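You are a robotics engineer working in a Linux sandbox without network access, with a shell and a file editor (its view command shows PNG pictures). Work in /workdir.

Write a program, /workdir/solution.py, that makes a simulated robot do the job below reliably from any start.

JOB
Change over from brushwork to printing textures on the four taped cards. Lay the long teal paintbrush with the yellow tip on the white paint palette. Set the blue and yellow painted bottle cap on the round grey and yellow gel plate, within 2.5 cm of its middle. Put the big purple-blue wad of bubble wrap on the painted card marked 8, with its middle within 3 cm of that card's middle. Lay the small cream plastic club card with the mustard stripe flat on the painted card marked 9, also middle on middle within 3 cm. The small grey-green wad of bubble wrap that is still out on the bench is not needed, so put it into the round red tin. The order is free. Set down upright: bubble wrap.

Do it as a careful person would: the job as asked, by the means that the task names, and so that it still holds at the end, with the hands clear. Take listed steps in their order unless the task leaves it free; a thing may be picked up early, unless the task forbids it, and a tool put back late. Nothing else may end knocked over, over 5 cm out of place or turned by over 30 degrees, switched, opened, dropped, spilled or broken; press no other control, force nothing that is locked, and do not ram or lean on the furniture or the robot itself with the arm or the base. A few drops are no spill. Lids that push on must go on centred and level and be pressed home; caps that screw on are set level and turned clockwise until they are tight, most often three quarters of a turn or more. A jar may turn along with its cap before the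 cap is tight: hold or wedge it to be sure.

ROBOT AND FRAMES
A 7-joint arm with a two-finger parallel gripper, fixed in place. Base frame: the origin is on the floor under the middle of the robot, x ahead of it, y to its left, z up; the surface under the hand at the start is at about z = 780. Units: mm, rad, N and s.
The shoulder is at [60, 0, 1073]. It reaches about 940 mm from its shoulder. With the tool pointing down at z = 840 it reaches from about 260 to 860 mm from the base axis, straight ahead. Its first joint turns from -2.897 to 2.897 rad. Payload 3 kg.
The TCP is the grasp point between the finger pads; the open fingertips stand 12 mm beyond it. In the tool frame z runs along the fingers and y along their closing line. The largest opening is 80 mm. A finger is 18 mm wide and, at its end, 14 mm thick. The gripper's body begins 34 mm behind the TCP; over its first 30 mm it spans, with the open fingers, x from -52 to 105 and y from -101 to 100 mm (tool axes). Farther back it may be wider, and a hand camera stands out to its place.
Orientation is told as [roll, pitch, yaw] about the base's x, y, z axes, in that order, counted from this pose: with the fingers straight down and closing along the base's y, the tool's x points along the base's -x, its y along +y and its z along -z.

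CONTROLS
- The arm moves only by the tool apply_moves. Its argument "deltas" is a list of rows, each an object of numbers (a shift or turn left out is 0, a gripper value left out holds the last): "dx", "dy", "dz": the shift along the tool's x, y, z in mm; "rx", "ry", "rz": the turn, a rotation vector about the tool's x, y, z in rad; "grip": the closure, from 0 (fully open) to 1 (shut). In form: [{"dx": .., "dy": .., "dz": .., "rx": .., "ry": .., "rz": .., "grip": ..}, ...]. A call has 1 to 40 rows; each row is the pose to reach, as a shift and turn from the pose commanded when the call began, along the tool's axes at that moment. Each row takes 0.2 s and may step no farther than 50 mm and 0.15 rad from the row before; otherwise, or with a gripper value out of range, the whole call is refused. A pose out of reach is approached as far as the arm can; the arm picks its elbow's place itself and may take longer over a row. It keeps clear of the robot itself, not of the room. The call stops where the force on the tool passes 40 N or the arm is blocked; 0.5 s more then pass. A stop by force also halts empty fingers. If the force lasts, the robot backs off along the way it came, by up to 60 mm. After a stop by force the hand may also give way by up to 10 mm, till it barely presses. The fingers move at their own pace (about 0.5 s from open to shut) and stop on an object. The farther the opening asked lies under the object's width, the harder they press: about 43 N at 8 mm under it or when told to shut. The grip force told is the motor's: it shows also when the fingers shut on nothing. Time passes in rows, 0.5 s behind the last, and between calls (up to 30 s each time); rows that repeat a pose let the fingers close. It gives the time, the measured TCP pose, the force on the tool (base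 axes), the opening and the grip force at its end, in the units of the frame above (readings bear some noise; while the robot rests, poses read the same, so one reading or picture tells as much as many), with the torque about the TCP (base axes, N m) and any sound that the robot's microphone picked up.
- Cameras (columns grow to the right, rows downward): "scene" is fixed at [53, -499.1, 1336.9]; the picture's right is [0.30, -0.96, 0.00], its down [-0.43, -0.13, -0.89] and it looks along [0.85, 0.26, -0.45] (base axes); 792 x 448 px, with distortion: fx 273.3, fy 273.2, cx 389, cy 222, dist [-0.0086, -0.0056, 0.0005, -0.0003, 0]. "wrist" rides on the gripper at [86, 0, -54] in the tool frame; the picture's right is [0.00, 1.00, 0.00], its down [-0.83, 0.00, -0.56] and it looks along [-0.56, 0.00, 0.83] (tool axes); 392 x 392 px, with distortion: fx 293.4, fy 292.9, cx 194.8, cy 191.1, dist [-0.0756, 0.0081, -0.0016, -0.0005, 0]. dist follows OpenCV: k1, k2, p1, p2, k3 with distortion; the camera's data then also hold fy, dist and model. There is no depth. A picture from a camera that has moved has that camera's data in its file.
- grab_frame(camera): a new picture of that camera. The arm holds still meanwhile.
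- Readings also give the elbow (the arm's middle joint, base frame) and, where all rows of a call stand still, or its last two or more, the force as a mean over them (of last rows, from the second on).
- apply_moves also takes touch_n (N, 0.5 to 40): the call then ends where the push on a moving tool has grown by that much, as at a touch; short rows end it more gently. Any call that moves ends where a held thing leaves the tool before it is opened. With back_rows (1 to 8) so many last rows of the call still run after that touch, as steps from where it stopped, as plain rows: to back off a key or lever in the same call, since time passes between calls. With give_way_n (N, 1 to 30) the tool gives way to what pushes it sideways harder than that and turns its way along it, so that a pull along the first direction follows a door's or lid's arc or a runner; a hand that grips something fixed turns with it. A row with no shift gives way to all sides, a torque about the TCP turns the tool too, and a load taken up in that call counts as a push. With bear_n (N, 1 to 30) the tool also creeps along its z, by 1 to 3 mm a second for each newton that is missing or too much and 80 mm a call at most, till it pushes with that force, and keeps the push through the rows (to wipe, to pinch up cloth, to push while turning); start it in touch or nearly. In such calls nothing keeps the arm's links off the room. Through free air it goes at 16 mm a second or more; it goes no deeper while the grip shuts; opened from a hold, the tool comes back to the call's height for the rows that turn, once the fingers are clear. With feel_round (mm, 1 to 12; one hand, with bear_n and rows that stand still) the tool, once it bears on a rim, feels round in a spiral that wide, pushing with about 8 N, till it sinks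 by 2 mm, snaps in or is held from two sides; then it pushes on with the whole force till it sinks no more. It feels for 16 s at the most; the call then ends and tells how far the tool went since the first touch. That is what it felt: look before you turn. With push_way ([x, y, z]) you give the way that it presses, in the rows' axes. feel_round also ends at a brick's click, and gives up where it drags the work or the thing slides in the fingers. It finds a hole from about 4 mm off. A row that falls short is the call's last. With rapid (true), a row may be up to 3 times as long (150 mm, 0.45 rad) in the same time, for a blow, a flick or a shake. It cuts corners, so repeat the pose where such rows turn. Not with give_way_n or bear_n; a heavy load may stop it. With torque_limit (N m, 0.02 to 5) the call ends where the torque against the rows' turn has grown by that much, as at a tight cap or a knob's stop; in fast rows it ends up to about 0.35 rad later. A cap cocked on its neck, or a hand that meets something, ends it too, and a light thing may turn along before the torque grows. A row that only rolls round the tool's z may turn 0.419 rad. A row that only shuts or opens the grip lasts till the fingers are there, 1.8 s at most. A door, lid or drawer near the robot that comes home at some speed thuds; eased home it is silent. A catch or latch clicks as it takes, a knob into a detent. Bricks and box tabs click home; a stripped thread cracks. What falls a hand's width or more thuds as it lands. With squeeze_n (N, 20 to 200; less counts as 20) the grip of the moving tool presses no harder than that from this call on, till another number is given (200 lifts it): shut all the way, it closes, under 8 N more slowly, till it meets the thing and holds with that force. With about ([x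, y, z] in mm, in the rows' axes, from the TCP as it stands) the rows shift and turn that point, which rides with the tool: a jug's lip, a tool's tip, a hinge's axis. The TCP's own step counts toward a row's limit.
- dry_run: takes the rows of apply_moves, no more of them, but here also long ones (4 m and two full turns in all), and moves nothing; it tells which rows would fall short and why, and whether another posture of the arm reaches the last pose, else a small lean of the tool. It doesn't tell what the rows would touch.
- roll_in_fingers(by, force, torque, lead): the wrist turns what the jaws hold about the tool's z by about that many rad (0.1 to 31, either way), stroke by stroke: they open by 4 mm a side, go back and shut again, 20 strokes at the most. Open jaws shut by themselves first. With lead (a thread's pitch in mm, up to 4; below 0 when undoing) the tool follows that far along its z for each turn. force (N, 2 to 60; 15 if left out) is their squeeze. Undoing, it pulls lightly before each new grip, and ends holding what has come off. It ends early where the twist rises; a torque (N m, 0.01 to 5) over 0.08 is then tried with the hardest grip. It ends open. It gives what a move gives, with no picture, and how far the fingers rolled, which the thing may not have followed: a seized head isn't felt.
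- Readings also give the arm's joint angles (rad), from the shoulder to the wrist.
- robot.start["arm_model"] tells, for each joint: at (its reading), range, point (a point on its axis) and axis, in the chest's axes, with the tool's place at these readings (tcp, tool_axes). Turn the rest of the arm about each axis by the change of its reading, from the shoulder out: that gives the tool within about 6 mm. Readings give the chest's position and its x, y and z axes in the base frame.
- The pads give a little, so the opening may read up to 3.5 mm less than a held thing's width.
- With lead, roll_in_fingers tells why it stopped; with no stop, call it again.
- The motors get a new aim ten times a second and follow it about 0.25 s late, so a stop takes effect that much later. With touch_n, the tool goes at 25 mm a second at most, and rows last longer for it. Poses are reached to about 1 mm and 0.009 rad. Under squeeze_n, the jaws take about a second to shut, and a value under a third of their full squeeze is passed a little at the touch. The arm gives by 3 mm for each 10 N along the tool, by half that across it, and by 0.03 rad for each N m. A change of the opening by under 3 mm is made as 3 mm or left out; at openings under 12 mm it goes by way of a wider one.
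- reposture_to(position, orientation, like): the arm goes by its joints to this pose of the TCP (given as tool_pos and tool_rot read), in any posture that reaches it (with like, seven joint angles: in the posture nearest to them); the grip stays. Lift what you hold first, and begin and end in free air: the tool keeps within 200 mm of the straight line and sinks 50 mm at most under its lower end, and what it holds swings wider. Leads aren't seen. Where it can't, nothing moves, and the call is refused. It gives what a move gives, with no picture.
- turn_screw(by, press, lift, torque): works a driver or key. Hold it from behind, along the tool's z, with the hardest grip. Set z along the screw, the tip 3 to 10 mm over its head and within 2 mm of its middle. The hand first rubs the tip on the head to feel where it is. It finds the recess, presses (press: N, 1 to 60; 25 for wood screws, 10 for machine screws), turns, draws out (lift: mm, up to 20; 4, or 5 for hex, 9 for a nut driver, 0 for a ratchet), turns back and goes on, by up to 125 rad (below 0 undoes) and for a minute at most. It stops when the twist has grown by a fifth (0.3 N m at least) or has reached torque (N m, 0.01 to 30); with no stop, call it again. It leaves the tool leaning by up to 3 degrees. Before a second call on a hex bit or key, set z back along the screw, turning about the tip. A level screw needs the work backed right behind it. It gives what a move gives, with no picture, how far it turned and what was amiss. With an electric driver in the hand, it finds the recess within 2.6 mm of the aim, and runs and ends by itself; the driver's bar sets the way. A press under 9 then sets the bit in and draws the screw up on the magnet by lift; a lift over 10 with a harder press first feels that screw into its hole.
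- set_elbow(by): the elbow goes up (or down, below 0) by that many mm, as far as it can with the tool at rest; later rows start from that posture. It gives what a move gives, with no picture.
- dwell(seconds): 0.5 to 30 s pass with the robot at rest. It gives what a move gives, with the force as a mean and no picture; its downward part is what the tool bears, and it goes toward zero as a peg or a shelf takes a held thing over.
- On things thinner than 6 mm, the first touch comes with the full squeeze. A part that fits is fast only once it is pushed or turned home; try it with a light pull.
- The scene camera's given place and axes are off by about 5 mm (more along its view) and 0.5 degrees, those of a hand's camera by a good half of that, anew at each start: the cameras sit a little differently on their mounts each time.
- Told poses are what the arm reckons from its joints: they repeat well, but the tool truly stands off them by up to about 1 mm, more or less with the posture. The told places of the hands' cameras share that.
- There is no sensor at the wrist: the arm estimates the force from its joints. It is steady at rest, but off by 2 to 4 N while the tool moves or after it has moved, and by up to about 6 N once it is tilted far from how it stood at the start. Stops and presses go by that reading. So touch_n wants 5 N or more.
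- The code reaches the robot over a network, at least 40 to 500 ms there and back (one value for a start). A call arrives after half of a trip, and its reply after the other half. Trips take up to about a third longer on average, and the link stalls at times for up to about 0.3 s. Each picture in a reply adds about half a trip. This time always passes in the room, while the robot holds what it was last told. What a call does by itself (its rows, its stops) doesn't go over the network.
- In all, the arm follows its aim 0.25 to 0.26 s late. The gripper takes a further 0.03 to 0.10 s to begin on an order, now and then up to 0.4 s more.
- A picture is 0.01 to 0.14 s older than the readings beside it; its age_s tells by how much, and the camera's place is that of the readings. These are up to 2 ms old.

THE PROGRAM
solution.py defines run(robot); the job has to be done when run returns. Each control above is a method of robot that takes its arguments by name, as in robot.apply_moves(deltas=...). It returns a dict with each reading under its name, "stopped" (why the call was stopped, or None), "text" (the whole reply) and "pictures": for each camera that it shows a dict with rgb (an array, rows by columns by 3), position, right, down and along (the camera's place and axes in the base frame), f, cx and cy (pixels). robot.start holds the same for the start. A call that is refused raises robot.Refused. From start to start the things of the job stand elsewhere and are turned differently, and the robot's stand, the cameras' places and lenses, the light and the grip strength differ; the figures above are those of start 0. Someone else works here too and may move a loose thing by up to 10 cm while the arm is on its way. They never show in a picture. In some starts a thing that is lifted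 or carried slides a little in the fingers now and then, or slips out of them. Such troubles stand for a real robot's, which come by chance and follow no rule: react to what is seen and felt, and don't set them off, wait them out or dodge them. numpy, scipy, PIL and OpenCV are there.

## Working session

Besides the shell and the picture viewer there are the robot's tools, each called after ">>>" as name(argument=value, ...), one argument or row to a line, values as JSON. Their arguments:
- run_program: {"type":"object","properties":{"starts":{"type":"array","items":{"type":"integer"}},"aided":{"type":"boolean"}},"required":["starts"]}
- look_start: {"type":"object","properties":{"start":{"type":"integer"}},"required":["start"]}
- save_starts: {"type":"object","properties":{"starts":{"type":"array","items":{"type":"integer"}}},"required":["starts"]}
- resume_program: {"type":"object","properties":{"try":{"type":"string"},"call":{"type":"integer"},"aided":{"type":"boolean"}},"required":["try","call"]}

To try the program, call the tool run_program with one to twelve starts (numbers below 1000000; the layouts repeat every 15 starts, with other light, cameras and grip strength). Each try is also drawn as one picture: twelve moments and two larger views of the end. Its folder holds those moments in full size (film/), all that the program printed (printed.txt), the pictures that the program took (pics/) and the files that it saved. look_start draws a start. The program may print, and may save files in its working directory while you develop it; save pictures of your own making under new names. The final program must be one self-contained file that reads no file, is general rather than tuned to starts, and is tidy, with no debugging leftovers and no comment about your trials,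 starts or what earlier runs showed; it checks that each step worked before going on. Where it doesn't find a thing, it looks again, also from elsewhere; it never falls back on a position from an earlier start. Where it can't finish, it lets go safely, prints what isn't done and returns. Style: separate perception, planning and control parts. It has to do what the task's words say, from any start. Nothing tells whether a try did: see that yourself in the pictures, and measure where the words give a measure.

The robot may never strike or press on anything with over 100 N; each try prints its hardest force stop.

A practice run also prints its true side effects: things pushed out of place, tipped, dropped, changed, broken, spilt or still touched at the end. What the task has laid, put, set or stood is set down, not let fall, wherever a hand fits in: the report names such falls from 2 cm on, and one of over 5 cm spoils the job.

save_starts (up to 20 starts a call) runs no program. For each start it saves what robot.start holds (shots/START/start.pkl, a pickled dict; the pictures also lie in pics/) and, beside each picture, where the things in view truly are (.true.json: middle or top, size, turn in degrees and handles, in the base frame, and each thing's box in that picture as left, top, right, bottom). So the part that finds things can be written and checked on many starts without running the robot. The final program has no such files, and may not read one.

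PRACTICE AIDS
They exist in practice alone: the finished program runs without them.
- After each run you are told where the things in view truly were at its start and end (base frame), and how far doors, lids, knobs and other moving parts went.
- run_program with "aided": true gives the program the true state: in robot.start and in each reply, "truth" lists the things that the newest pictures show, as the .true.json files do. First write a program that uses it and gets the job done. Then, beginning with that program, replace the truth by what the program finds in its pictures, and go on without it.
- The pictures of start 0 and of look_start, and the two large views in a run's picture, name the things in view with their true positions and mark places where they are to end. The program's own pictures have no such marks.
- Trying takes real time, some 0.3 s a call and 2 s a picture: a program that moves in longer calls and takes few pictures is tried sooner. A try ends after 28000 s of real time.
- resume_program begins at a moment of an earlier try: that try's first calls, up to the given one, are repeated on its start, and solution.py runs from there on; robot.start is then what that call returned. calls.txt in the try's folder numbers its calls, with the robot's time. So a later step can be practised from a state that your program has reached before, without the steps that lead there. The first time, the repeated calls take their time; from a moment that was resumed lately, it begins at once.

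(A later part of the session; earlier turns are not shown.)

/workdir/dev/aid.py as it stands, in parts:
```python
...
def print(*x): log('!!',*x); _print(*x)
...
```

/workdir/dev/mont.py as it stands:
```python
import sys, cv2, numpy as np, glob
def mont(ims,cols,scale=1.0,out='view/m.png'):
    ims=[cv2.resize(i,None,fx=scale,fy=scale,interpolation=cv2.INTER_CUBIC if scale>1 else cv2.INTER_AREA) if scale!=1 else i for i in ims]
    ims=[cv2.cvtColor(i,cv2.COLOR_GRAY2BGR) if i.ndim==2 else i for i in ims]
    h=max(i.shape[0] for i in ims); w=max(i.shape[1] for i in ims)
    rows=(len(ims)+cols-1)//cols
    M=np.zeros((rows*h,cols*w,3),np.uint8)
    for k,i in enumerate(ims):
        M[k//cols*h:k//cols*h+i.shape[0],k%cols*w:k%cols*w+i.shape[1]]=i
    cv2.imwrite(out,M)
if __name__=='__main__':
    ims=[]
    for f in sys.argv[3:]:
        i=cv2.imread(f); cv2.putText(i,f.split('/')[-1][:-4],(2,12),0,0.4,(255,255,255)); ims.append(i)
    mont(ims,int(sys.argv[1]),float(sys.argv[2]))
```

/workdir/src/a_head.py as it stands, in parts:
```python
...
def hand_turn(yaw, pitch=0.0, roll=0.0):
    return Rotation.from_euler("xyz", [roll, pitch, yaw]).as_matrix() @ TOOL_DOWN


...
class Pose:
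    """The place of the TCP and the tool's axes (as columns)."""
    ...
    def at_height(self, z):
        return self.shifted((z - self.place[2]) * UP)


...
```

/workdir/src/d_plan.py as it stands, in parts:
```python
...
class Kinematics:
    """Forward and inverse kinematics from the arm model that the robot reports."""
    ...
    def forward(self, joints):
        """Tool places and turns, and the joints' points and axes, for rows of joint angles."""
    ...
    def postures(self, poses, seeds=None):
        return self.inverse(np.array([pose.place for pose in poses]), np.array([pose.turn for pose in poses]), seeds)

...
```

```bash
cd /workdir && cat src/c_wads.py src/e_arm.py; cat build.sh dev/x.sh dev/aid.py dev/xlib.py dev/x6.py
```

```text
# ======================================================================== perception: wads

LEAST_WAD_LIKENESS = 0.32


class WadModel:
    """A wad: a film that tints what is behind it, shaped like a bullet with the given (height, radius) pairs."""

    def __init__(self, tint, outline, lying_tilt, lying_height):
        self.tint, self.middle_height = np.array(tint, np.float32), outline[-1][0] / 2
        self.standing = np.array([radius * level_way(heading) + height * UP for height, radius in outline
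                                  for heading in np.radians(np.arange(0, 360, 20))])
        tipped = Rotation.from_euler("y", lying_tilt).apply(self.standing - self.middle_height * UP)
        self.lying = tipped + lying_height * UP

    def hull(self, wad):
        points = self.lying if wad.toppled else self.standing
        return wad.foot + np.column_stack([turned(points[:, :2], wad.heading), points[:, 2]])


WADS = {BIG_WAD: WadModel((56, 60, 109), ((0, 29), (20, 30), (40, 26), (60, 20), (78, 8), (86, 0)), 1.83, 26.5),
        SMALL_WAD: WadModel((41, 60, 64), ((0, 15), (30, 15.5), (55, 14), (66, 8), (74, 0)), 1.65, 15.0)}
EDGE_NORMALS = np.array([level_way(heading)[:2] for heading in np.radians(np.arange(0, 360, 15))], np.float32).T


class Silhouette:
    """For each pixel of a picture, how much it looks like a wad and how much like the backdrop."""

    def __init__(self, model, view, behind, in_tin):
        seen, behind = hue(cv2.GaussianBlur(view.rgb, (0, 0), 1.2)), cv2.GaussianBlur(behind, (0, 0), 1.4)
        through = model.tint + 0.25 * behind
        wad = np.exp(-0.5 * (unlike(seen, hue(through)) / 0.12) ** 2)
        bare = np.exp(-0.5 * (unlike(seen, hue(behind)) / 0.12) ** 2)
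        lightness = view.rgb[..., 1] / (behind[..., 1] + 8)
        light = (cv2.blur(bare * lightness, (91, 91)) + 0.01) / (cv2.blur(bare, (91, 91)) + 0.01)
        wad *= np.clip(5 * view.rgb[..., 1] / (light * through[..., 1]) - 2.2, 0, 1)
        bare = np.maximum(bare, 0.25 * in_tin)
        self.shares = np.dstack([wad, bare]) / (wad + bare + 0.05)[..., None]
        self.model, self.view = model, view
        warmth = hue(view.rgb) @ np.float32([1, -1])
        self.mottle = np.abs(warmth - cv2.GaussianBlur(warmth, (0, 0), 2.5))

    def blobs(self, level, middle, reach):
        """Places where a patch of a wad's colour and size stands out from the backdrop."""
        z = level + self.model.middle_height
        grid = Grid.around(self.view.target(z), 280, 4.0)
        shares, seen = self.view.sample(grid.points(z), self.shares)
        shares, radius = shares * seen[..., None], self.model.standing[:, 0].max() / grid.step
        score = (cv2.GaussianBlur(shares[..., 0], (0, 0), 0.6 * radius)
                 * cv2.GaussianBlur(shares[..., 1], (0, 0), 1.5 * radius))
        cells = peaks(score * (apart(grid.places(), middle) < reach), 2 * radius, 3)
        return [(score[cell], np.append(grid.place(cell), level)) for cell in cells]

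    def outlined(self, wad):
        """The window of the picture round a wad, and how far its pixels lie outside the wad's outline."""
        corners = self.view.project(self.model.hull(wad)).astype(np.float32)
        low, high = np.clip([corners.min(0) - 14, corners.max(0) + 14], 0, self.view.clear.shape[::-1]).astype(int)
        window = np.s_[low[1]:high[1], low[0]:high[0]]
        pixels = np.moveaxis(np.mgrid[window][::-1], 0, -1).astype(np.float32)
        return window, (pixels @ EDGE_NORMALS - (corners @ EDGE_NORMALS).max(0)).max(-1)

    def overlap(self, wad):
        """The overlap of a wad's outline with the patch of its colour, as a share of the two together."""
        window, beyond = self.outlined(wad)
        inside, near = np.clip([0.5 - beyond / 2, 2 - beyond / 7], 0, 1) * self.view.clear[window]
        wad, bare = np.moveaxis(self.shares[window], -1, 0)
        return np.sum(inside * wad) / (np.sum(inside + (near - inside) * (0.3 + 0.7 * wad - 0.3 * bare)) + 1)

    def likeness(self, wad):
        """The overlap, less where the patch is not mottled as bubbles are or does not stand free."""
        window, beyond = self.outlined(wad)
        core, round_it = beyond < -2, np.abs(beyond - 7) < 5
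        if not (core.any() and round_it.any()):
            return 0.0
        mottled = min(np.median(self.mottle[window][core]) / 0.04, 1) ** 2
        return self.overlap(wad) * mottled * self.shares[window][round_it, 1].mean()


def fitted_wad(guesses, silhouettes):
    """The wad, near one of the guesses, whose outline fits the pictures best."""
    def changed(guess, change):
        return replace(guess, foot=guess.foot + np.append(change[:2], 0), heading=guess.heading + change[2:].sum() / 25)

    def misfit(change, guess):
        return -np.mean([silhouette.overlap(changed(guess, change)) for silhouette in silhouettes])

    fits = []
    for guess in guesses:
        count = 3 if guess.toppled else 2
        fit = optimize.minimize(misfit, np.zeros(count), (guess,), "Nelder-Mead", options={
            "initial_simplex": np.vstack([np.zeros(count), 6 * np.eye(count)]), "xatol": 0.5, "fatol": 0.01})
        fits.append((fit.fun, changed(guess, fit.x)))
    return min(fits, key=lambda fit: fit[0])[1]


def find_wad(kind, look, middle, reach, last, backdrop, tin):
    """The patch most like a wad, fitted as a standing or a toppled one; one picture can't tell which."""
    silhouettes = {view: Silhouette(WADS[kind], view, *backdrop.behind(view, tin)) for view in look.views}
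    blobs = [blob for silhouette in silhouettes.values() for blob in silhouette.blobs(look.level, middle, reach)]
    spots, matches = [], []
    for _, foot in sorted(blobs, key=lambda blob: -blob[0]):
        showing = [silhouettes[view] for view in look.best_views(foot + 30 * UP)]
        if showing and len(spots) < 5 and all(apart(foot, spot) > 35 for spot in spots):
            spots.append(foot)
            lying = fitted_wad([Thing(kind, foot, heading, True) for heading in ALL_ROUND[::4]], showing[:1])
            guesses = [Thing(kind, foot), lying]
            if last and len(look.views) == 1:
                guesses = [guess for guess in guesses if guess.toppled == last.toppled]
            wad = fitted_wad(guesses, showing)
            matches.append((np.mean([silhouette.likeness(wad) for silhouette in showing]), wad))
    return convincing(matches, LEAST_WAD_LIKENESS, last)

# ======================================================================== control


class Dropped(Trouble):
    """The held thing has left the fingers."""


class Refusal(Trouble):
    """The robot would not make a move."""


class Arm:
    """Moves the robot and keeps its newest readings."""

    def __init__(self, robot):
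        self.robot, self.readings = robot, robot.start
        self.kinematics = Kinematics(robot.start)
        self.level = ROUGH_LEVEL
        self.loaded = False

    @property
    def pose(self):
        return Pose(np.array(self.readings["tool_pos"], float), hand_turn(*self.readings["tool_rot"][::-1]))

    @property
    def joints(self):
        return np.array(self.readings["joint angles"], float)

    @property
    def opening(self):
        return self.readings["width"]

    def call(self, control, **arguments):
        """Runs a control and tells whether it ended at a touch; other stops are troubles."""
        try:
            self.readings = control(**arguments)
        except self.robot.Refused as refusal:
            raise Refusal(f"a move was refused: {refusal}") from None
        stop = self.readings["stopped"] or ""
        if "left the tool" in stop and self.loaded:
            self.loaded = False
            raise Dropped("it slipped out of the fingers")
        if not stop or "left the tool" in stop:
            return False
        if "touch_n" in arguments and ("as much as was asked" in stop or "passed its limit" in stop):
            return True
        raise Trouble(f"the arm was stopped: {stop}")

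    def row(self, pose):
        now = self.pose
        shift = now.turn.T @ (pose.place - now.place)
        twist = Rotation.from_matrix(now.turn.T @ pose.turn).as_rotvec()
        return dict(zip(("dx", "dy", "dz", "rx", "ry", "rz"), map(float, (*shift, *twist))))

    def follow(self, *poses, step=40.0, **options):
        """Goes through the poses in straight steps, and tells whether a touch ended the way."""
        way, last = [], self.pose
        for pose in poses:
            shift, twist = pose.place - last.place, Rotation.from_matrix(last.turn.T @ pose.turn).as_rotvec()
            count = int(max(np.linalg.norm(shift) / step, np.linalg.norm(twist) / 0.13)) + 1
            way += [Pose(last.place + part * shift, last.turn @ Rotation.from_rotvec(part * twist).as_matrix())
                    for part in np.arange(1, count + 1) / count]
            last = pose
        return any(self.call(self.robot.apply_moves, deltas=[self.row(pose) for pose in way[first:first + 40]],
                             **options) for first in range(0, len(way), 40))

    def shift(self, shift, **options):
        return self.follow(self.pose.shifted(shift), **options)

    def feel_down(self, pose, beyond, force=6.0):
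        """Goes straight down to the pose and up to beyond past it; tells how far over it a touch came."""
        touched = (self.follow(pose.shifted(8 * UP), step=5, touch_n=force + 2)
                   or self.follow(pose.shifted(-beyond * UP), step=0.8, touch_n=force))
        return self.pose.place[2] - pose.place[2] if touched else None

    def open_to(self, opening, **options):
        closure = float(np.clip(1 - opening / WIDE_OPEN, 0, 1))
        self.call(self.robot.apply_moves, deltas=[{"grip": closure}] * 2, **options)

    def shut(self, force):
        self.open_to(0.0, squeeze_n=force)

    def let_go(self, opening):
        self.loaded = False
        self.open_to(opening)

    def rise(self):
        above = overhead(self.kinematics, self.pose, self.level)[0]
        if above.place[2] > self.pose.place[2] + 5:
            self.follow(above, step=25 if self.loaded else 45)

    def swing(self, pose, posture):
        """Goes by the joints to a pose in free air; with the arm drawn in if the robot finds no direct way."""
        try:
            self.reposture(pose, posture)
        except Refusal:
            for joints in (self.joints, posture):
                self.reposture(*self.kinematics.drawn_in(joints))
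            self.reposture(pose, posture)

    def reposture(self, pose, posture):
        angles = Rotation.from_matrix(pose.turn @ TOOL_DOWN).as_euler("xyz")
        self.call(self.robot.reposture_to, position=pose.place.tolist(), orientation=angles.tolist(),
                  like=posture.tolist())

    def travel(self, pose):
        """Goes up, over everything on the bench and straight down to the pose."""
        above, posture = overhead(self.kinematics, pose, self.level)
        self.rise()
        self.swing(above, posture)
        if above.place[2] > pose.place[2]:
            self.follow(pose, step=25 if self.loaded else 40)

    def picture(self):
        return View(self.robot.grab_frame(camera="wrist")["pictures"]["wrist"], self.opening)

#!/bin/bash
# build.sh final | stub | dev [watch height]
cd /workdir; cat src/[a-f]_*.py > dev/core.py
if [ "$1" = final ]; then cp dev/core.py solution.py
else (cat dev/core.py; echo "STUB=$([ "$1" = stub ] && echo True || echo False); WATCH=${2:-0}"; cat dev/aid.py) > solution.py; fi
python3 -c "import solution"
#!/bin/bash
cd /workdir; ./build.sh dev 0; echo "$2" >> solution.py; cat dev/xlib.py dev/$1.py >> solution.py; python3 -c "import solution"

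# ---------------- dev harness (not part of the final program)
import pickle, time, traceback
np.set_printoptions(suppress=True)
NAMES={BRUSH:'round paintbrush',CAP:'large painted bottle cap',BIG_WAD:'blue bubble wrap wad',SMALL_WAD:'green bubble wrap wad',CLUB_CARD:'plastic club card',PALETTE:'paint palette',GEL_PLATE:'round gel plate',TIN:'red scrap tin',CARD_8:'number 8 card',CARD_9:'number 9 card'}
TRUTH={}; SHOTS=[]; LOOKS=[]; _log=None
def log(*x):
    global _log
    if _log is None: _log=open('log.txt','w')
    _log.write(' '.join(str(v) for v in x)+'\n'); _log.flush()
def tr(n):
    t=TRUTH.get(n,{}); return f"{n.split()[0]}{t.get('centre')} y{t.get('yaw')} t{t.get('tilt')}"
def true_thing(kind,T=None):
    t=(T or TRUTH).get(NAMES[kind])
    if not t: return None
    c=np.array(t.get('centre',t.get('top')),float)
    if t.get('foot_top_z'): c[2]=t['foot_top_z'][0]+(2 if kind is BRUSH else 0)
    return Thing(kind,c,np.radians(t['yaw']+(90 if kind is PALETTE else 0)))
class Proxy:
    def __init__(s,robot):
        s.r=robot; s.start=robot.start; s.Refused=robot.Refused; s.n=0; s.last=robot.start
        for t in robot.start.get('truth',[]) or []: TRUTH[t['name']]=t
    def __getattr__(s,name):
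        f=getattr(s.r,name)
        def g(**k):
            s.n+=1
            try: o=f(**k)
            except s.Refused as e: log('!! REFUSED',name,e,np.round(k.get('position',0)),np.round(k.get('like',0),2),'from',s.last['tool_pos'],s.last['joint angles']); s.n-=1; raise
            for t in o.get('truth',[]) or []:
                old=TRUTH.get(t['name']); TRUTH[t['name']]=t
                if old and old.get('centre') and (np.abs(np.array(old['centre'])-t['centre']).max()>1.5 or abs((old.get('tilt') or 0)-(t.get('tilt') or 0))>2): log('      *',tr(t['name']),'was',old['centre'])
            if name=='grab_frame':
                SHOTS.append(dict(pic=o['pictures'][k['camera']],w=s.last['width'],truth=dict(TRUTH),p=s.last['tool_pos'],rot=s.last['tool_rot'],call=s.n))
            else:
                s.last=o
                if o['tool_pos'][2]<1000 or o['stopped']: log(s.n,name[:5],o['tool_pos'],np.round(o['tool_rot'],2),'F',o['wrist_force'],'w',o['width'],o['finger_force'],{a:b for a,b in k.items() if a.endswith('_n')} or '',(o['stopped'] or '')[:60],[l for l in o['text'].split('\n') if 'sound' in l.lower() or 'heard' in l.lower()] or '')
            return o
        return g
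_picture=Arm.picture
def picture(self):
    v=_picture(self); v.index=len(SHOTS)-1; return v
Arm.picture=picture
_find=Scout.find; MERITS=[]
_convincing=convincing
def convincing(matches,*a):
    MERITS[:]=sorted(matches,key=lambda m:-m[0]); return _convincing(matches,*a)
def find(self,kind,look,middle,reach):
    truth=true_thing(kind); t0=time.process_time()
    thing=_find(self,kind,look,middle,reach)
    at=lambda m:m[1].foot if isinstance(m[1],Thing) else m[1]
    top=MERITS[0][0] if MERITS else 0; riv=max([m[0] for m in MERITS if apart(at(m),at(MERITS[0]))>30],default=0)
    LOOKS.append(dict(kind=kind.name,views=[v.index for v in look.views],middle=np.array(middle),reach=reach,thing=thing and (thing.foot,thing.heading,thing.toppled),merit=top,rival=riv))
    log('  find',kind.name,len(look.views),'m%.2f r%.2f'%(top,riv),thing and f'{thing.foot.round(1)} {np.degrees(wrapped(thing.heading)):.0f} {"TOPPLED" if thing.toppled else ""}','' if not truth else f'true {truth.foot} {np.degrees(wrapped(truth.heading)):.0f}', f'err {apart(thing.foot,truth.foot):.1f}' if thing and truth else '','t%.1f'%(time.process_time()-t0))
    return thing
Scout.find=find
_support=find_support
def find_support(*a):
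    r=_support(*a); log('  support',r); return r
_calibrate=calibrate
def calibrate(views):
    r=_calibrate(views); log('calibrate',r[0].round(4),r[1]); return r
_best_pair=best_pair
def best_pair(takes,puts):
    log('  options',len(takes),len(puts)); r=_best_pair(takes,puts)
    for o in r: log('  plan',o.poses[0].place.round(),np.degrees(Rotation.from_matrix(o.poses[0].turn@TOOL_DOWN).as_euler('xyz')).round(),'safety %.2f cost %.2f'%(o.safety,o.cost))
    return r
_follow=Arm.follow
def follow(self,*a,**k):
    r=_follow(self,*a,**k)
    if WATCH and self.pose.place[2]<WATCH and (CARDING or self.loaded): self.picture()
    return r
Arm.follow=follow
CARDING=False
_attempt=Task.attempt
def attempt(self,*a,**k):
    global CARDING
    CARDING=self.kind is CLUB_CARD
    log('==',self.kind.name,'cpu %.0f'%time.process_time()); return _attempt(self,*a,**k)
Task.attempt=attempt
_print=print
def print(*x): log('!!',*x); _print(*x)
_run=run
def run(robot):
    try: _run(Proxy(robot))
    except Exception: print(traceback.format_exc()[-900:])
    finally: pickle.dump(dict(shots=SHOTS,looks=LOOKS),open('rec.pkl','wb')); log('end cpu %.0f'%time.process_time())

def print(*x): log("!!",*x)
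def quick(robot):
    arm=Arm(robot); scout=Scout(arm)
    for k in NAMES:
        if NAMES[k] in TRUTH: scout.note(k,true_thing(k))
    return arm,scout
def T(kind): return true_thing(kind)
def show(kind): t=TRUTH[NAMES[kind]]; print(kind.name,t['centre'],t['yaw'],t['tilt'])
def card_to(arm,scout,place,heading,flip=False):
    task=CardTask(arm,scout); card,look=scout.locate(CLUB_CARD)
    take=best(task.feasible(*task.takes(card,look),task.opening)); task.fetch(card,take)
    poses=laying_poses(np.array(place,float),level_way(heading),take.hold*(-1 if flip else 1))
    arm.travel(poses[0].shifted(HOVER*UP)); task.put(poses); arm.open_to(80); show(CLUB_CARD)
def carried(pose, point, to, turn):
    return Pose(to - turn @ pose.turn.T @ (point - pose.place), turn)
def turning_poses(cap, yaw):
    back, forth, down = (hand_turn(yaw, pitch) for pitch in np.radians([-27, 53, 46]))
    lying, standing = cap.foot + CAP.height / 2 * UP, cap.foot + (CAP.width / 2 + 0.5) * UP
    grip = fingertips_on(cap.foot + 2 * UP - 3 * unit(back[:, 2] * [1, 1, 0]), back)
    regrip = Pose(standing - 6 * back[:, 2], back)
    return [grip, carried(grip, lying, standing, forth), regrip, carried(regrip, standing, cap.foot + 11 * UP, down)]
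def flip(arm,scout):
    task=CapTask(arm,scout); cap=replace(T(CAP),foot=np.array([*T(CAP).foot[:2],780.])); look=scout.scan(cap.foot); scout.note(CAP,cap)
    opt=best(task.feasible([Option(turning_poses(cap,yaw),0) for yaw in ALL_ROUND],scout.surroundings(cap.foot,look,[CAP]),45)); print(opt.safety)
    grip,stood,regrip,laid=opt.poses
    arm.travel(grip.shifted(HOVER*UP)); arm.open_to(45); task.take([grip]); show(CAP)
    arm.follow(stood.shifted(40*UP)); show(CAP); print(arm.feel_down(stood,6)); arm.shift(0.8*UP); show(CAP); arm.let_go(39); show(CAP)
    arm.follow(regrip); show(CAP); arm.shut(25); show(CAP); task.lift()
    arm.follow(laid.shifted(40*UP)); show(CAP); print(arm.feel_down(laid,6)); show(CAP); task.leave(); arm.open_to(80); show(CAP)

def drag(arm,shift,turn,force=6,opening=16,pitch=0):
    c=T(CLUB_CARD); shift=np.array([*shift,0.]); way=unit(shift)
    pose=fingertips_on(np.array([*c.foot[:2],781.]),hand_turn(0.5,pitch))
    arm.open_to(opening); arm.travel(pose.shifted(20*UP)); print('touch',arm.feel_down(pose,8)); p=arm.pose
    arm.follow(Pose(p.place+shift,Rotation.from_euler('z',turn).as_matrix()@p.turn),step=8,bear_n=force); show(CLUB_CARD)
    arm.shift(60*UP); arm.open_to(80)
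def _run(robot):
    arm,scout=quick(robot); scout.survey([CAP,CLUB_CARD])
    for i in range(3):
        try: flip(arm,scout); break
        except Trouble as t: print(t); arm.open_to(45); arm.rise(); arm.open_to(80)
    scout.scan(T(CAP).foot)
    c=T(CLUB_CARD).foot
    card_to(arm,scout,(c[0]+20,c[1]+130,780),np.pi/2,True); scout.scan(T(CLUB_CARD).foot); scout.aim(T(CLUB_CARD).foot,np.radians(48),T(CLUB_CARD).heading+np.radians([-90,90])); scout.view()
    scout.survey([CAP,CLUB_CARD])
    drag(arm,(60,0),0.6); drag(arm,(-60,0),-1.2,pitch=0.3); drag(arm,(-10,10),0.8); scout.scan(T(CLUB_CARD).foot)
```

```bash
cd /workdir && cat dev/k1.py; cat dev/off.py; cat dev/rep.py
```

```text
exec(open('/workdir/dev/off.py').read())
K=Kinematics(pickle.load(open('shots/0/start.pkl','rb')))
ys=np.arange(-600,650,50); print('y   ',ys)
for edge in (180,230,280):
    for name,f in (('flip',lambda y,a:Pose(np.array([edge+50,y,794.]),hand_turn(np.pi+a,np.radians(-78)))),
                   ('wedge+',lambda y,a:wedge_poses(Thing(CLUB_CARD,np.array([edge+10,y,780.])),level_way(np.pi+a),1,0)[0]),
                   ('wedge-',lambda y,a:wedge_poses(Thing(CLUB_CARD,np.array([edge+10,y,780.])),level_way(np.pi+a),-1,0)[0]),
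                   ('drag',lambda y,a:Pose(np.array([edge+20,y,793.]),hand_turn(np.arctan2(y,edge-40))))):
        P=[f(y,0) for y in ys]; r=np.minimum(K.postures(P)[1],K.postures([p.at_height(950) for p in P])[1]); print(edge,name.ljust(6),(r*100).round().astype(int))
print(hand_turn(np.pi,np.radians(-78)).round(2))
print(K.postures([Pose(np.array([280,400,794.]),hand_turn(np.pi,np.radians(-78)))]))
for i in range(15): 
    s=pickle.load(open(f'shots/{i}/start.pkl','rb')); print(s['chest position'],end=' ')
import sys,pickle,time,glob,re,os
sys.path.insert(0,'/workdir/dev'); os.chdir('/workdir')
exec(''.join(open(f).read() for f in sorted(glob.glob('src/[a-f]_*.py'))))
from mont import mont
NAMES={BRUSH:'round paintbrush',CAP:'large painted bottle cap',BIG_WAD:'blue bubble wrap wad',SMALL_WAD:'green bubble wrap wad',CLUB_CARD:'plastic club card',PALETTE:'paint palette',GEL_PLATE:'round gel plate',TIN:'red scrap tin',CARD_8:'number 8 card',CARD_9:'number 9 card'}
KINDS={k.name:k for k in NAMES}
np.set_printoptions(suppress=True,precision=2,linewidth=170)
def true_thing(kind,T):
    t=T.get(NAMES[kind])
    if not t: return None
    c=np.array(t.get('centre',t.get('top')),float)
    if t.get('foot_top_z'): c[2]=t['foot_top_z'][0]+(2 if kind is BRUSH else 0)
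    return Thing(kind,c,np.radians(t['yaw']+(90 if kind is PALETTE else 0)))
class Rec:
    def __init__(s,d):
        s.dir=d; r=pickle.load(open(d+'/rec.pkl','rb')); s.shots=r['shots']; s.looks=r['looks']; s.start=int(d.split('start')[-1]); s._v={}
        s.mount=np.zeros(6); s.tint=np.ones(3,np.float32); c=d+'/cal.pkl'
        if os.path.exists(c): s.mount,s.level=pickle.load(open(c,'rb'))
        else: s.mount,s.level=calibrate(s.views(s.looks[0]['views'])); pickle.dump((s.mount,s.level),open(c,'wb'))
        s.tint=white_balance(s.views(s.looks[0]['views']))
        s.kin=Kinematics(pickle.load(open(f'shots/{s.start%15}/start.pkl','rb')))
    def views(s,ids):
        vs=[View(s.shots[i]['pic'],s.shots[i]['w']).correct(s.mount) for i in ids]
        for v in vs: v.gains=s.tint
        return vs
    def look(s,L): return Look(s.views(L['views']),s.level)
    def truth(s,L): return s.shots[L['views'][-1]]['truth']
    def of(s,kind,n=None): return [L for L in s.looks if L['kind']==kind.name and (n is None or len(L['views'])==n)]
def bgr(a): return np.clip(a,0,255).astype(np.uint8)[...,::-1].copy()
def up(a): return a[::-1,::-1].copy()
def heat(a,lo,hi): return cv2.applyColorMap(np.clip((a-lo)/(hi-lo)*255,0,255).astype(np.uint8),cv2.COLORMAP_TURBO)
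"""summary of dev runs from their logs: weakest merits, troubles"""
import sys,re,glob
for d in sys.argv[1:]:
    L=open(d+'/log.txt').read().split('\n'); out=[]
    for l in L:
        m=re.match(r'  find (.*?) (\d+) m(\S+) r(\S+) (.*)',l)
        if m:
            e=re.search(r'err (\S+)',l); n=int(m[2])
            if m[5].startswith('None') or 'TOPP' in l or (e and float(e[1])>(4 if n==5 else 8)) or (n>1 and float(m[4])>0.75*float(m[3])): out.append(re.sub(' +',' ',l)[:130])
        elif l.startswith('!!') and 'All five' not in l or 'passed its' in l or 'left the' in l and 'w 0' in l: out.append(re.sub(' +',' ',l)[:150])
        elif 'plan' in l and float(l.split()[-3])<0.35: out.append(l)
    print('##',d,L[-2]); print('\n'.join(out))
```

```bash
cd /workdir && python3 dev/k1.py; python3 - <<'E'
exec(open('/workdir/dev/off.py').read())
print(hand_turn(0,np.radians(-78)).round(2)); print(hand_turn(0,np.radians(48)).round(2)); print(hand_turn(0,0).round(2))
E
```

```text
y    [-600 -550 -500 -450 -400 -350 -300 -250 -200 -150 -100  -50    0   50  100  150  200  250  300  350  400  450  500  550  600]
180 flip   [-100    2    4    6    8    9   10    0 -100   33   39   45   44   45   48   52   59   64   69   75   82   87   78   68   55]
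180 wedge+ [  18   12    7    4    8   12 -100 -100 -100 -100 -100 -100 -100 -100 -100 -100 -100 -100    7   22   37   53   69   86  105]
180 wedge- [ 105   86   69   53   37   22    7 -100 -100 -100 -100 -100 -100 -100 -100 -100 -100 -100    7   22   37   53   69   86   88]
180 drag   [ 109   90   72   56   41   26   13 -100 -100 -100 -100 -100 -100 -100 -100 -100 -100 -100   13   26   41   56   72   90  109]
230 flip   [-100 -100    1    3    5    6    6    6   29   33   39   45   51   53   55   59   62   67   72   78   85   79   70   59   42]
230 wedge+ [  23   18   14   12   14 -100 -100 -100 -100 -100 -100 -100 -100 -100 -100 -100 -100 -100    8   23   38   54   70   87  106]
230 wedge- [ 106   87   70   54   38   23    8 -100 -100 -100 -100 -100 -100 -100 -100 -100 -100 -100    8   23   38   54   70   85   81]
230 drag   [ 107   95   78   62   47   33   20    8 -100 -100 -100 -100 -100 -100 -100 -100 -100    8   20   33   47   62   78   95  107]
280 flip   [-100 -100 -100    0    1    2    2   25   29   33   39   45   51   54   57   61   65   70   75   82   78   70   60   45 -100]
280 wedge+ [  27   25   21   19   21 -100 -100 -100 -100 -100 -100 -100 -100 -100 -100 -100 -100 -100   12   26   41   56   72   89  105]
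280 wedge- [ 105   89   72   56   41   26   12 -100 -100 -100 -100 -100 -100 -100 -100 -100 -100 -100   12   26   41   56   72   78   74]
280 drag   [ 103  102   85   69   55   41   29   17    7 -100 -100 -100 -100 -100 -100 -100    7   17   29   41   55   69   85  102  103]
[[ 0.21 -0.   -0.98]
 [-0.   -1.    0.  ]
 [-0.98  0.   -0.21]]
(array([[ 0.71,  0.86,  0.03,  1.78,  0.72,  1.72, -2.8 ]]), array([0.85]))
[0.0, -0.0, 1073.1] [-0.1, -0.2, 1072.9] [-0.0, -0.0, 1073.0] [0.1, 0.2, 1073.2] [0.0, 0.2, 1072.9] [0.1, 0.1, 1073.0] [-0.0, -0.1, 1072.8] [-0.1, -0.1, 1073.0] [-0.0, -0.1, 1073.1] [0.1, 0.0, 1073.0] [0.1, 0.2, 1072.9] [-0.1, 0.0, 1072.9] [-0.1, -0.1, 1073.0] [0.2, 0.1, 1072.9] [0.0, -0.0, 1073.0] [[-0.21  0.    0.98]
 [ 0.    1.    0.  ]
 [-0.98  0.   -0.21]]
[[-0.67  0.   -0.74]
 [ 0.    1.    0.  ]
 [ 0.74  0.   -0.67]]
[[-1.  0.  0.]
 [ 0.  1.  0.]
 [ 0.  0. -1.]]
```

```bash
cd /workdir && cat > dev/k2.py <<'E'
exec(open('/workdir/dev/off.py').read())
K=Kinematics(pickle.load(open('shots/0/start.pkl','rb')))
print(K.low,K.high)
ys=np.arange(-600,750,50); print('y   ',ys)
for edge in (180,230,280):
    for yaw,pitch in ((0,-78),(0,-65),(180,100),(180,90),(20,-78),(200,100)):
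        P=[Pose(np.array([edge+28,y,794.]),hand_turn(np.radians(yaw),np.radians(pitch))) for y in ys]
        print(edge,yaw,pitch,(K.postures(P)[1]*100).round().astype(int))
        if edge==230: print('     high ',(K.postures([p.at_height(950) for p in P])[1]*100).round().astype(int))
for y in (400,500,600):
    for yaw,pitch in ((0,-78),(180,100)):
        j=K.postures([Pose(np.array([258,y,794.]),hand_turn(np.radians(yaw),np.radians(pitch)))]); print(y,yaw,j, K.forward(j[0])[2][0][[3,5]])
E
python3 dev/k2.py
```

```text
[-2.86 -1.73 -2.86  0.1  -2.86 -0.58 -3.65] [2.86 1.73 2.86 3.04 2.86 3.12 2.08]
y    [-600 -550 -500 -450 -400 -350 -300 -250 -200 -150 -100  -50    0   50  100  150  200  250  300  350  400  450  500  550  600  650  700]
180 0 -78 [  83   92   84   76   65   52   39   28   17    8    1 -100 -100 -100 -100 -100 -100 -100 -100 -100 -100 -100    1    8    8    6    2]
180 0 -65 [  93  101   88   73   58   45   32   19    8 -100 -100 -100 -100 -100 -100 -100 -100 -100 -100 -100 -100    3    8   18   24   21   15]
180 180 100 [  62   71   78   84   81   68   57   47   38   31 -100 -100 -100   26   27   31   38   47   57   68   81   84   78   71   62   51   35]
180 180 90 [  72   81   89   87   73   60   48   38   28   20   16 -100 -100   12   15   20   28   38   48   60   73   87   89   81   72   61   46]
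180 20 -78 [  67   80   90   85   76   68   55   42   30   19   10    2 -100 -100 -100 -100 -100 -100 -100 -100 -100 -100 -100 -100 -100    0    7]
180 200 100 [  43   56   67   75   81   87   74   62   51   41   33   32 -100 -100   22   24   27   34   42   51   62   74   86   81   74   66   56]
230 0 -78 [  83   92   84   75   65   51   39   27   17    7 -100 -100 -100 -100 -100 -100 -100 -100 -100 -100 -100 -100    0   10   10    7    2]
     high  [ 113   95   78   62   46   31   16    1 -100 -100 -100 -100 -100 -100 -100 -100 -100 -100 -100 -100 -100 -100 -100 -100 -100 -100 -100]
230 0 -65 [  93  101   89   73   59   45   33   21    9 -100 -100 -100 -100 -100 -100 -100 -100 -100 -100 -100 -100 -100   19   27   26   22   15]
     high  [ 111   93   76   60   44   29   14 -100 -100 -100 -100 -100 -100 -100 -100 -100 -100 -100 -100 -100 -100 -100 -100 -100 -100 -100    1]
230 180 100 [  63   71   79   84   79   67   55   45   36 -100 -100 -100 -100   18   24   29   36   45   55   67   79   84   79   71   63   51   36]
     high  [ 102  101   84   69   54   39   26   12 -100 -100 -100 -100 -100 -100 -100 -100 -100   12   26   39   54   69   84  101  102   90   76]
230 180 90 [  73   82   89   86   72   59   47   36   27 -100 -100 -100 -100    5   12   18   27   36   47   59   72   86   89   82   73   62   47]
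     high  [ 110   98   81   65   50   35   21    7 -100 -100    4 -100 -100 -100 -100 -100 -100    7   21   35   50   65   81   98  110   98   84]
230 20 -78 [  68   80   90   86   77   69   55   42   30   20   10    2 -100   16 -100 -100 -100 -100 -100 -100 -100 -100 -100 -100 -100 -100    4]
     high  [ 101  114  102   84   68   52   37   22    7 -100 -100 -100 -100 -100 -100 -100 -100 -100 -100 -100 -100 -100 -100 -100 -100 -100 -100]
230 200 100 [  44   57   67   75   82   86   73   61   50   40   32 -100 -100 -100 -100   19   25   32   40   50   61   73   86   81   74   66   56]
     high  [  83   96  106   93   77   62   47   33   19    6 -100 -100 -100    5 -100 -100 -100 -100    6   19   33   47   62   78   92   93   95]
280 0 -78 [  82   92   84   76   66   53   40   29   18    8 -100 -100 -100 -100 -100 -100 -100 -100 -100 -100 -100 -100 -100   11   11    7    1]
280 0 -65 [  91  101   91   76   62   48   36   24   13    2 -100 -100 -100 -100 -100 -100 -100 -100 -100 -100 -100 -100    9   30   27   23   15]
280 180 100 [  62   71   78   84   80   67   56   45 -100 -100 -100 -100 -100   11   22   29   36   45   56   67   80   84   78   71   62   51   35]
280 180 90 [  72   81   89   86   72   60   48   37 -100 -100 -100 -100 -100    1   11   18   27   37   48   60   72   86   89   81   72   61   46]
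280 20 -78 [  67   79   89   87   79   70   57   44   32   22   12    4 -100 -100 -100 -100 -100 -100 -100 -100 -100 -100 -100 -100 -100 -100    1]
280 200 100 [  44   57   67   75   82   86   73   61   51   41 -100 -100 -100 -100 -100   14   23   31   40   50   62   74   86   80   73   65   54]
400 0 (array([[ 1.8 ,  0.61, -0.26,  2.39, -1.49,  1.22,  2.08]]), array([-1.])) [[  23.21  245.43 1285.42]
 [  73.64  385.7   922.06]]
400 180 (array([[ 1.69,  0.84, -0.06,  2.24, -1.5 ,  1.7 , -0.06]]), array([0.79])) [[  29.51  288.71 1222.71]
 [  38.94  394.5   844.6 ]]
500 0 (array([[ 2.73,  1.51, -1.09,  2.21, -0.1 ,  0.5 ,  2.08]]), array([0.])) [[-201.85  194.36 1055.04]
 [  64.45  422.98  878.77]]
500 180 (array([[ 1.72,  0.94, -0.11,  1.96, -1.51,  1.68, -0.26]]), array([0.79])) [[  23.92  301.76 1192.72]
 [  39.41  477.75  841.95]]
600 0 (array([[ 2.54,  1.58, -1.14,  1.84, -0.06,  0.67,  1.98]]), array([0.1])) [[-158.72  239.62 1035.56]
 [  62.8   519.1   871.02]]
600 180 (array([[ 1.72,  1.1 , -0.13,  1.59, -1.52,  1.66, -0.46]]), array([0.63])) [[  24.54  317.01 1143.2 ]
 [  40.51  560.82  835.7 ]]
```

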